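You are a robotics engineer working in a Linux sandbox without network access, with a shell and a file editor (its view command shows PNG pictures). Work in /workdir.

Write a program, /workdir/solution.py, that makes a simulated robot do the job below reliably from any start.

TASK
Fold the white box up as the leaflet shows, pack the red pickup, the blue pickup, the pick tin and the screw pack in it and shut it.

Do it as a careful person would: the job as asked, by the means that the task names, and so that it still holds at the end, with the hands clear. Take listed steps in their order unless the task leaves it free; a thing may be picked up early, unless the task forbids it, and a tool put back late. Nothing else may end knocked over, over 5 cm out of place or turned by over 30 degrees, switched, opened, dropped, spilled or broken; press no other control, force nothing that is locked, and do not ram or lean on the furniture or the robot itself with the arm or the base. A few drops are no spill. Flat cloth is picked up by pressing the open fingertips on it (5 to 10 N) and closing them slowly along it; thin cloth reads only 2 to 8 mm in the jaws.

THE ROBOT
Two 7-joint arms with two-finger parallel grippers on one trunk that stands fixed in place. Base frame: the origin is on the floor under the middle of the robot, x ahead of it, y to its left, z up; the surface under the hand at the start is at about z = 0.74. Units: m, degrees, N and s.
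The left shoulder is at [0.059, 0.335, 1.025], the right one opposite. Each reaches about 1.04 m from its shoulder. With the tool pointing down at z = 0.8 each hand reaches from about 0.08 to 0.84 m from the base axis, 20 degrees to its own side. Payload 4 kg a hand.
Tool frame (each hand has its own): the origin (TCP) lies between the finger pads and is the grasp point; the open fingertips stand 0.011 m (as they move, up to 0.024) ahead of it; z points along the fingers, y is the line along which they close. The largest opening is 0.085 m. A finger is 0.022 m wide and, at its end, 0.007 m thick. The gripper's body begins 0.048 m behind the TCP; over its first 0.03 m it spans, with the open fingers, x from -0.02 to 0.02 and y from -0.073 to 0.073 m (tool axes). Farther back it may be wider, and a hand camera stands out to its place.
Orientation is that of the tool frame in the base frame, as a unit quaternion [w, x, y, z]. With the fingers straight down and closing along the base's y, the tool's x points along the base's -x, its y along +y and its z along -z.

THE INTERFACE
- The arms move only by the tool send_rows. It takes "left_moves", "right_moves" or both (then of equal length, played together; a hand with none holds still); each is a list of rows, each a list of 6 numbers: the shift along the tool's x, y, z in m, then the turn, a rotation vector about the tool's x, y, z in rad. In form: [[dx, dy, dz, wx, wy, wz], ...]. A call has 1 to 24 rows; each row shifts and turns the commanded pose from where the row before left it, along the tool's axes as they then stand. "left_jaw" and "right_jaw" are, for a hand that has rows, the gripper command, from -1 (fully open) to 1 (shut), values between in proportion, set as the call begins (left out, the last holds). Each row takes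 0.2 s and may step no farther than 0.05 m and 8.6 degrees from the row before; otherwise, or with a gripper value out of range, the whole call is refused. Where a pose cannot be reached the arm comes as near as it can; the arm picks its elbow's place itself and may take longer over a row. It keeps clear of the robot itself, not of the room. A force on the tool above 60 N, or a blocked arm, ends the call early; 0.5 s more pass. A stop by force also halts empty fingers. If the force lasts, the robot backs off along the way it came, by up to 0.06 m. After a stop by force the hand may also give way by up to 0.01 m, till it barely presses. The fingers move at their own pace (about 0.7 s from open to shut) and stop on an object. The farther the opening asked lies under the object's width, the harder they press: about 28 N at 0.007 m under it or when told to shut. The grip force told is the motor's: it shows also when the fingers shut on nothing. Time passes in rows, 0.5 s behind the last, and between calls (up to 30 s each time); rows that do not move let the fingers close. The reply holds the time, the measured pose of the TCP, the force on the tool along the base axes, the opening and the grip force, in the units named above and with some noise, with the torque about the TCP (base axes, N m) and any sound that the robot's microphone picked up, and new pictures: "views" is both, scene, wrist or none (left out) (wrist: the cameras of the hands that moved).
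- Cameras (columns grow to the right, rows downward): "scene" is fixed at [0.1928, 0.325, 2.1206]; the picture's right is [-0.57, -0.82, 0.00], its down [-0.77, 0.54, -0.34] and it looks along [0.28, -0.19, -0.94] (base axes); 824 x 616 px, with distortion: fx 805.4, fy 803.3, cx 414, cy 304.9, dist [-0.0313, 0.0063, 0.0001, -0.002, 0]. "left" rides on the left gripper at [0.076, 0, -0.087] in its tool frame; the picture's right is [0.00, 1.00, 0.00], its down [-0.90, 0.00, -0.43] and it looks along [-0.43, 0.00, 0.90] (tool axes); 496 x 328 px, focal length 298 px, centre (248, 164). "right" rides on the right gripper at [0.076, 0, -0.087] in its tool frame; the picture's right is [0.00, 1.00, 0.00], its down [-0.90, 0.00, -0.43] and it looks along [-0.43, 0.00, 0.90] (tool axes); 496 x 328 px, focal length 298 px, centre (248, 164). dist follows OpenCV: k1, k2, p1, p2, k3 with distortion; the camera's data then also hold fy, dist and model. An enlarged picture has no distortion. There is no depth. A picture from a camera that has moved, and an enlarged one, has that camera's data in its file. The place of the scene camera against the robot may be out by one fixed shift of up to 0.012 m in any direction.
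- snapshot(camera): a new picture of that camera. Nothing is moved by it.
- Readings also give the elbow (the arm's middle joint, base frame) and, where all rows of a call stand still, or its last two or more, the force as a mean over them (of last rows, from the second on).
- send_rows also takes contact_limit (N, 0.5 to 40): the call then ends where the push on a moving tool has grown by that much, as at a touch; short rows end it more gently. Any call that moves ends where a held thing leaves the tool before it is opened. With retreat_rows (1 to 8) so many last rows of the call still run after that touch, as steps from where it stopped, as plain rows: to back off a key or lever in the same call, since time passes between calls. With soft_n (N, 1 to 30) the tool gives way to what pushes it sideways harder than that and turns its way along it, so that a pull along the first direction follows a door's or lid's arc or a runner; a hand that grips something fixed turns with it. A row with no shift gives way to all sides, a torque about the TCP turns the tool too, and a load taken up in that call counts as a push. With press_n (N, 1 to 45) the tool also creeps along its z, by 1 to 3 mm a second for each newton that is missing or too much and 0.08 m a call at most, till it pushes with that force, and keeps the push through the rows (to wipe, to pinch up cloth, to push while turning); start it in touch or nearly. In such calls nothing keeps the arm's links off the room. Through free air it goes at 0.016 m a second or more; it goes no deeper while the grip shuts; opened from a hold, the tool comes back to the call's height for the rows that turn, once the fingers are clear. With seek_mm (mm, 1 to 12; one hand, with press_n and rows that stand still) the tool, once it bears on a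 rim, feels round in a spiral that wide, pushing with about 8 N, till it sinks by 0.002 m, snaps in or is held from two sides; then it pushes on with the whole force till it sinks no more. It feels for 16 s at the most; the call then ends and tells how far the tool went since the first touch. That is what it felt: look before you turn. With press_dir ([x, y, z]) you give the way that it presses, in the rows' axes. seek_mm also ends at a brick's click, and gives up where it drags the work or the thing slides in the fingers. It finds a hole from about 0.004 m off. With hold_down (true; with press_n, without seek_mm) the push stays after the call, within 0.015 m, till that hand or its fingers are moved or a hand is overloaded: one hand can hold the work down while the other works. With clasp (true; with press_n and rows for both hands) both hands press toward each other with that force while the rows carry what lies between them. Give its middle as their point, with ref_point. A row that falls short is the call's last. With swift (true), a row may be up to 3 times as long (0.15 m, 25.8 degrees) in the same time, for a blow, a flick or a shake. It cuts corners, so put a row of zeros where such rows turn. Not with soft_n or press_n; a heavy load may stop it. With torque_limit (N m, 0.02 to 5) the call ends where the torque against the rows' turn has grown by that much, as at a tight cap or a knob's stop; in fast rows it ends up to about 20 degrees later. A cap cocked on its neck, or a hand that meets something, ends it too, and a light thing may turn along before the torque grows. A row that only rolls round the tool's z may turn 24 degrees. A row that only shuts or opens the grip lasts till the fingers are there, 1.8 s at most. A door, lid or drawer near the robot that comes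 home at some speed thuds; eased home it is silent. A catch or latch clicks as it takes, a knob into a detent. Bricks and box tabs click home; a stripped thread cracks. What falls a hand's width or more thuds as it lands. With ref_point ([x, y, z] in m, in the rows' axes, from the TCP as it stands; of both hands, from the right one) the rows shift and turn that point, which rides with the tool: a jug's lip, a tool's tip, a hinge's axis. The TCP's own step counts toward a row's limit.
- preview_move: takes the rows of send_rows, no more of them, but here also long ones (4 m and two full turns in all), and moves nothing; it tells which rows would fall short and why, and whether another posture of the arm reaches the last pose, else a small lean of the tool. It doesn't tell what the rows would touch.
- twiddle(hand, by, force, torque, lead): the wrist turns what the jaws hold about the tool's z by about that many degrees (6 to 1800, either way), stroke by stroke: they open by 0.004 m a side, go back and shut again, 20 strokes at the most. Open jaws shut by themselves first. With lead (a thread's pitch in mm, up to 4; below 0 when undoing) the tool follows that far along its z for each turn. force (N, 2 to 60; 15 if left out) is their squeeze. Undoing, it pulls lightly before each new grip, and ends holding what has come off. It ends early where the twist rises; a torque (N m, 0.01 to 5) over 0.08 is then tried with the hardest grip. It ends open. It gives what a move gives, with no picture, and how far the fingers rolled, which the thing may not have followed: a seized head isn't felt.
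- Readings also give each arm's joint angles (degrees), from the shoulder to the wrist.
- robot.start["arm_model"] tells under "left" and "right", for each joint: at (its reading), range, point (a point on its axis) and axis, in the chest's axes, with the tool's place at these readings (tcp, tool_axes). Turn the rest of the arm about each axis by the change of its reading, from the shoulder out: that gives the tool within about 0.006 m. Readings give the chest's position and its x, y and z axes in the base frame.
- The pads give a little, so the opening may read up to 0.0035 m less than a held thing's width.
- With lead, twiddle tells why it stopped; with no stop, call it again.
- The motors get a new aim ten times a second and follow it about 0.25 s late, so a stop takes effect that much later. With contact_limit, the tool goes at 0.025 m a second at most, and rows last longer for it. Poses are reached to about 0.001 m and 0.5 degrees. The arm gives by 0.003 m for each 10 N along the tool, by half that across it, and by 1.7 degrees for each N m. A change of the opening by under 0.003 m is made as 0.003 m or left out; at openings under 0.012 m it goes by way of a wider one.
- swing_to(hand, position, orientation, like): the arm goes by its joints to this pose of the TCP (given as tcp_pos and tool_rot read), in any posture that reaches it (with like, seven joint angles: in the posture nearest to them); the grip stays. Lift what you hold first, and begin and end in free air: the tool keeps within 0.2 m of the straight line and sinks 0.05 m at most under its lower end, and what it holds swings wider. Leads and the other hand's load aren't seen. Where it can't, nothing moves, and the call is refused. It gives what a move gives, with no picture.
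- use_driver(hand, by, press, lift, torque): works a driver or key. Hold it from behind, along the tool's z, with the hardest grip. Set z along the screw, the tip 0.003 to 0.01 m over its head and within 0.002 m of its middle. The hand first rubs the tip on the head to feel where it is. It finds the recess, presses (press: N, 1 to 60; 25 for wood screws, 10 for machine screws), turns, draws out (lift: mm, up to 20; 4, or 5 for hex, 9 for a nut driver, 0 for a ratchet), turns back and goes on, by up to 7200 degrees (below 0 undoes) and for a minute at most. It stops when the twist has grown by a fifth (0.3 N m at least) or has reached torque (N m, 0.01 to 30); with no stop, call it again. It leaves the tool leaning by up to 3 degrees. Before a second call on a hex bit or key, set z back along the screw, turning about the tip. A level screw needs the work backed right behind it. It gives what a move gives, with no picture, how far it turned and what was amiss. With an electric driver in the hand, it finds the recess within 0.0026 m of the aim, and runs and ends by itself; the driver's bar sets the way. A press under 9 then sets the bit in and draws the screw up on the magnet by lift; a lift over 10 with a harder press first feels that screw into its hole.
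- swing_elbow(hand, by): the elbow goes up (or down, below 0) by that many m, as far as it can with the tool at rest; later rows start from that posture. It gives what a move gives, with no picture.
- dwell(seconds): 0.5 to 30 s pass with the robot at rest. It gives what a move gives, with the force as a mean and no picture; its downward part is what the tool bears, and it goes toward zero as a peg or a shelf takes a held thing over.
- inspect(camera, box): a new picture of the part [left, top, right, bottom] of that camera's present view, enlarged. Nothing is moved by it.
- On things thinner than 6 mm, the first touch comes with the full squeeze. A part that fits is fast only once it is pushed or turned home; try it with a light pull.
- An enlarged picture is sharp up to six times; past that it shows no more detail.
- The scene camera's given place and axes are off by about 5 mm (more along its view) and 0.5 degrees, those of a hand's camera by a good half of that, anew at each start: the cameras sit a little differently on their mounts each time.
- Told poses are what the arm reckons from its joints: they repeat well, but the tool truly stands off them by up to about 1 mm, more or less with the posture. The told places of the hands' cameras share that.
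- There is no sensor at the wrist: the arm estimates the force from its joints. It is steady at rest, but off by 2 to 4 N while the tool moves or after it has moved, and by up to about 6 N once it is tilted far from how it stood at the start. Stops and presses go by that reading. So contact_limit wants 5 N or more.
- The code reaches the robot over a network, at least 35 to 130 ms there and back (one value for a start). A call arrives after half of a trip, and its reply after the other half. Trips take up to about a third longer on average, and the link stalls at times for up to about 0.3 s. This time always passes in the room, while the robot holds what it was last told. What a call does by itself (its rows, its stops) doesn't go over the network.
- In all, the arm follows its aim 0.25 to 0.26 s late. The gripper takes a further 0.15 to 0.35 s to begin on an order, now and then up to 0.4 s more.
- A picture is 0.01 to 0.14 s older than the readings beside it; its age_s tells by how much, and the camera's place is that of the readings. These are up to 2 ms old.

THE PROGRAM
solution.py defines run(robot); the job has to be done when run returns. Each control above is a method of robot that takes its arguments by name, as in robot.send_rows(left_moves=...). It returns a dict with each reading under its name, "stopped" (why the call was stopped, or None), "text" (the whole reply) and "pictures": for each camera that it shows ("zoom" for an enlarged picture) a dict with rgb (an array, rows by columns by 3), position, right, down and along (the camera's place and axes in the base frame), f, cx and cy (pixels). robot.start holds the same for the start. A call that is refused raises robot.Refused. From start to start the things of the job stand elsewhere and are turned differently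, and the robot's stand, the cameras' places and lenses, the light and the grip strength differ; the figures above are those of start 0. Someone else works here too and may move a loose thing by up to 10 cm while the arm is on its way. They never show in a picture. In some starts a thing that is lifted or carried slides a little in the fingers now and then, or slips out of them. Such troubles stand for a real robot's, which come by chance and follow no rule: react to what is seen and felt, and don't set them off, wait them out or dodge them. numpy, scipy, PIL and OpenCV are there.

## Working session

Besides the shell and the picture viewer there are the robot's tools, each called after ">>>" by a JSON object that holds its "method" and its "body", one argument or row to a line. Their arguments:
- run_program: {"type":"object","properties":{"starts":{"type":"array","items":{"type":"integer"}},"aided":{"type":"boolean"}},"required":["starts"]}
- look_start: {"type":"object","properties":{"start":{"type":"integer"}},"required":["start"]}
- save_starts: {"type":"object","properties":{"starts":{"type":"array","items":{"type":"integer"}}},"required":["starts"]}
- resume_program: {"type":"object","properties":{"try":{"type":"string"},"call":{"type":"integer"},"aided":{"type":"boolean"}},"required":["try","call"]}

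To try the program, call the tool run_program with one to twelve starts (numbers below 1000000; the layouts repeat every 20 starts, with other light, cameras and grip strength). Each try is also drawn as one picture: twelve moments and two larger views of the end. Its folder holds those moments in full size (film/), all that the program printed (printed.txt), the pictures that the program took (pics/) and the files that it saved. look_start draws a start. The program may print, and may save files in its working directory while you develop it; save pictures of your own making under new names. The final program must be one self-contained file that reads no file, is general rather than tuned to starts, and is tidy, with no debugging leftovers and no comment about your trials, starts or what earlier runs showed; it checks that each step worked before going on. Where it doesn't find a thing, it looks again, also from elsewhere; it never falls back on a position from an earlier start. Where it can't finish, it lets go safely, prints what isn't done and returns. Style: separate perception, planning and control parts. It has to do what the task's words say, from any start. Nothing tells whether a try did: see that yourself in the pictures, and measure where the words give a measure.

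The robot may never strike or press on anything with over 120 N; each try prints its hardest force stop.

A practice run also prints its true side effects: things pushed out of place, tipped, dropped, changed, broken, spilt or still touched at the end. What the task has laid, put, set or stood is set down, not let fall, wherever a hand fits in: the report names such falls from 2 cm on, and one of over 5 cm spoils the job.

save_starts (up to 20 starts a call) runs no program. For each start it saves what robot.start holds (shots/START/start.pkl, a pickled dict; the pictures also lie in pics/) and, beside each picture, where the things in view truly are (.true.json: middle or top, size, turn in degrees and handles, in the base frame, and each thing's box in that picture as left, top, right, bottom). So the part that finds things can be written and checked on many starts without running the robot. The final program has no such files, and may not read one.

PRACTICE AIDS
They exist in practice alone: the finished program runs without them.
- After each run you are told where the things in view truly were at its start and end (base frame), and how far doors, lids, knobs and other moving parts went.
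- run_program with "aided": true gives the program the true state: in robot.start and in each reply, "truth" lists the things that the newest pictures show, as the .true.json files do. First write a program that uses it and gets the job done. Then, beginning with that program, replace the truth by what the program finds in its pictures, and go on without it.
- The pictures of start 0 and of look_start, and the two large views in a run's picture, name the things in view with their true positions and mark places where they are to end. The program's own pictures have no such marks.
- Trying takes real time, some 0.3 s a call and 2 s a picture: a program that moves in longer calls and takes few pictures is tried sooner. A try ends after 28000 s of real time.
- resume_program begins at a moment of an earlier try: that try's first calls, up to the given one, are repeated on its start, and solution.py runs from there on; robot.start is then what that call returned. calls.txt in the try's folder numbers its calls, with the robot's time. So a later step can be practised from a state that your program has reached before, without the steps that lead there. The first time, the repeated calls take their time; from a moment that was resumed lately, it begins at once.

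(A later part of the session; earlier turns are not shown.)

View /workdir/runs/112_start154/film.png

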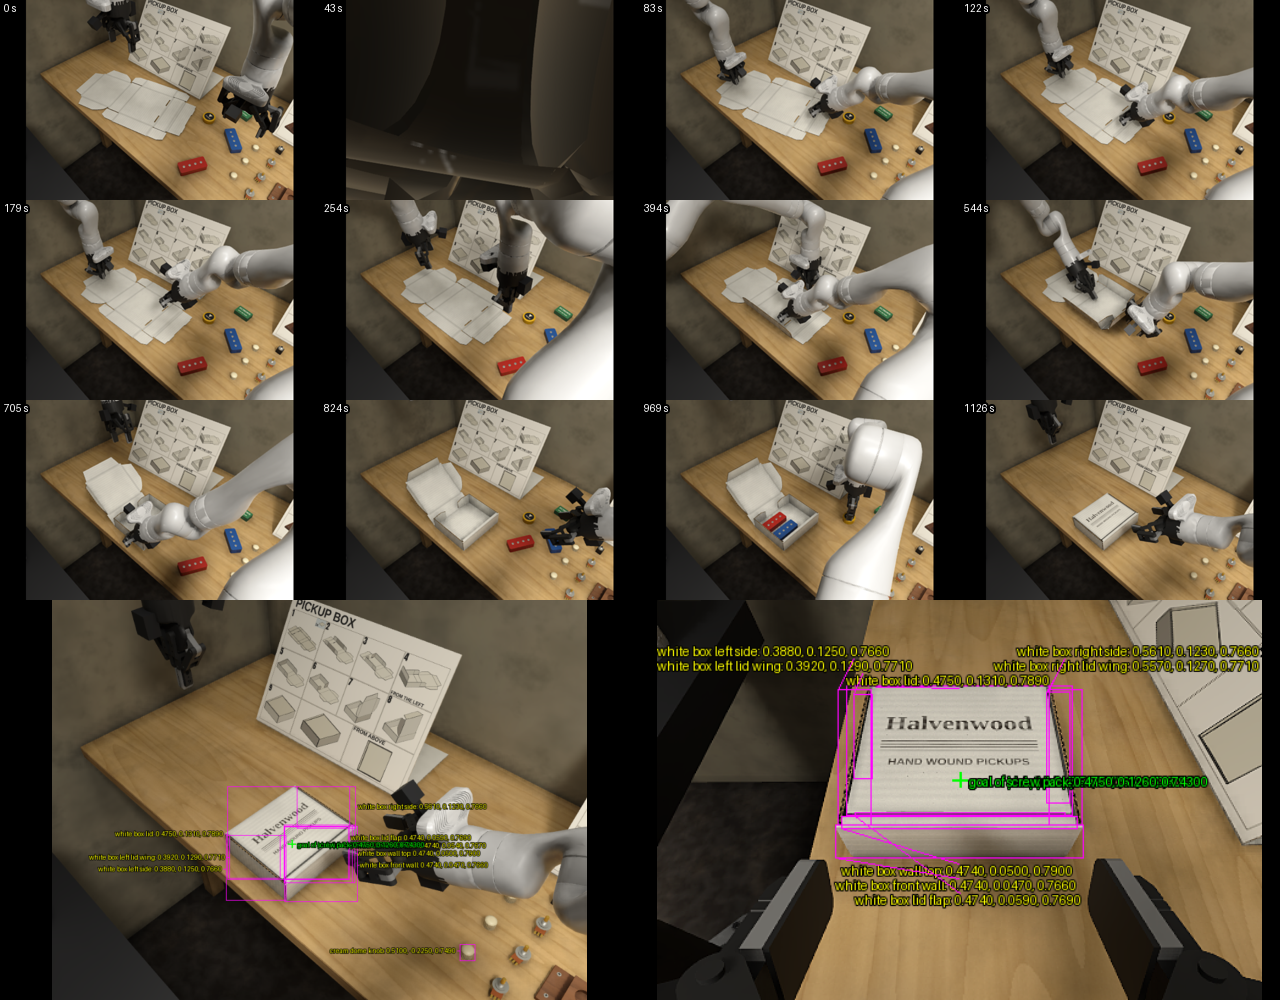

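View /workdir/runs/112_start159/film.png

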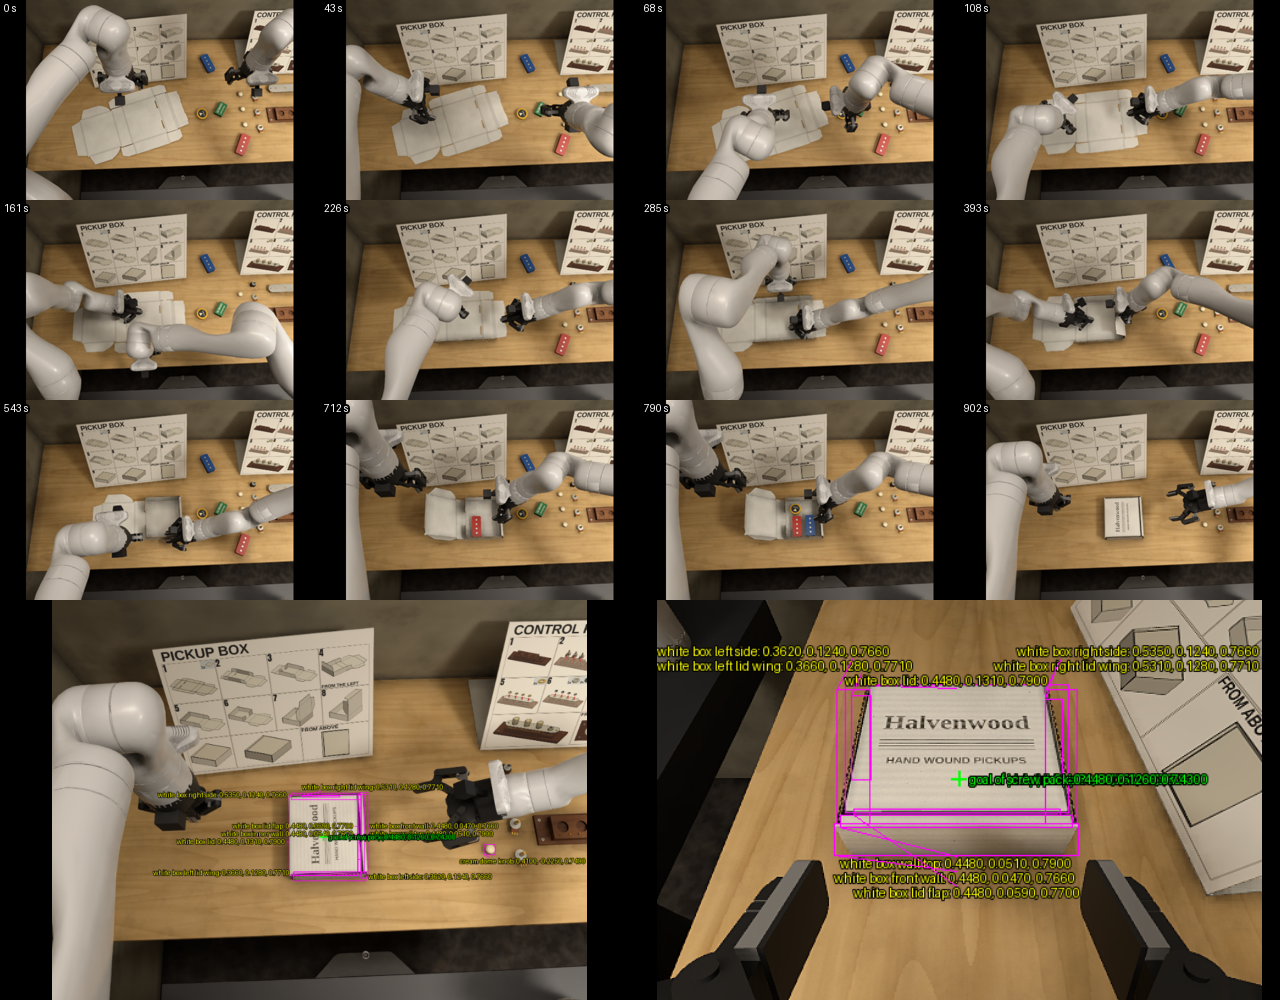

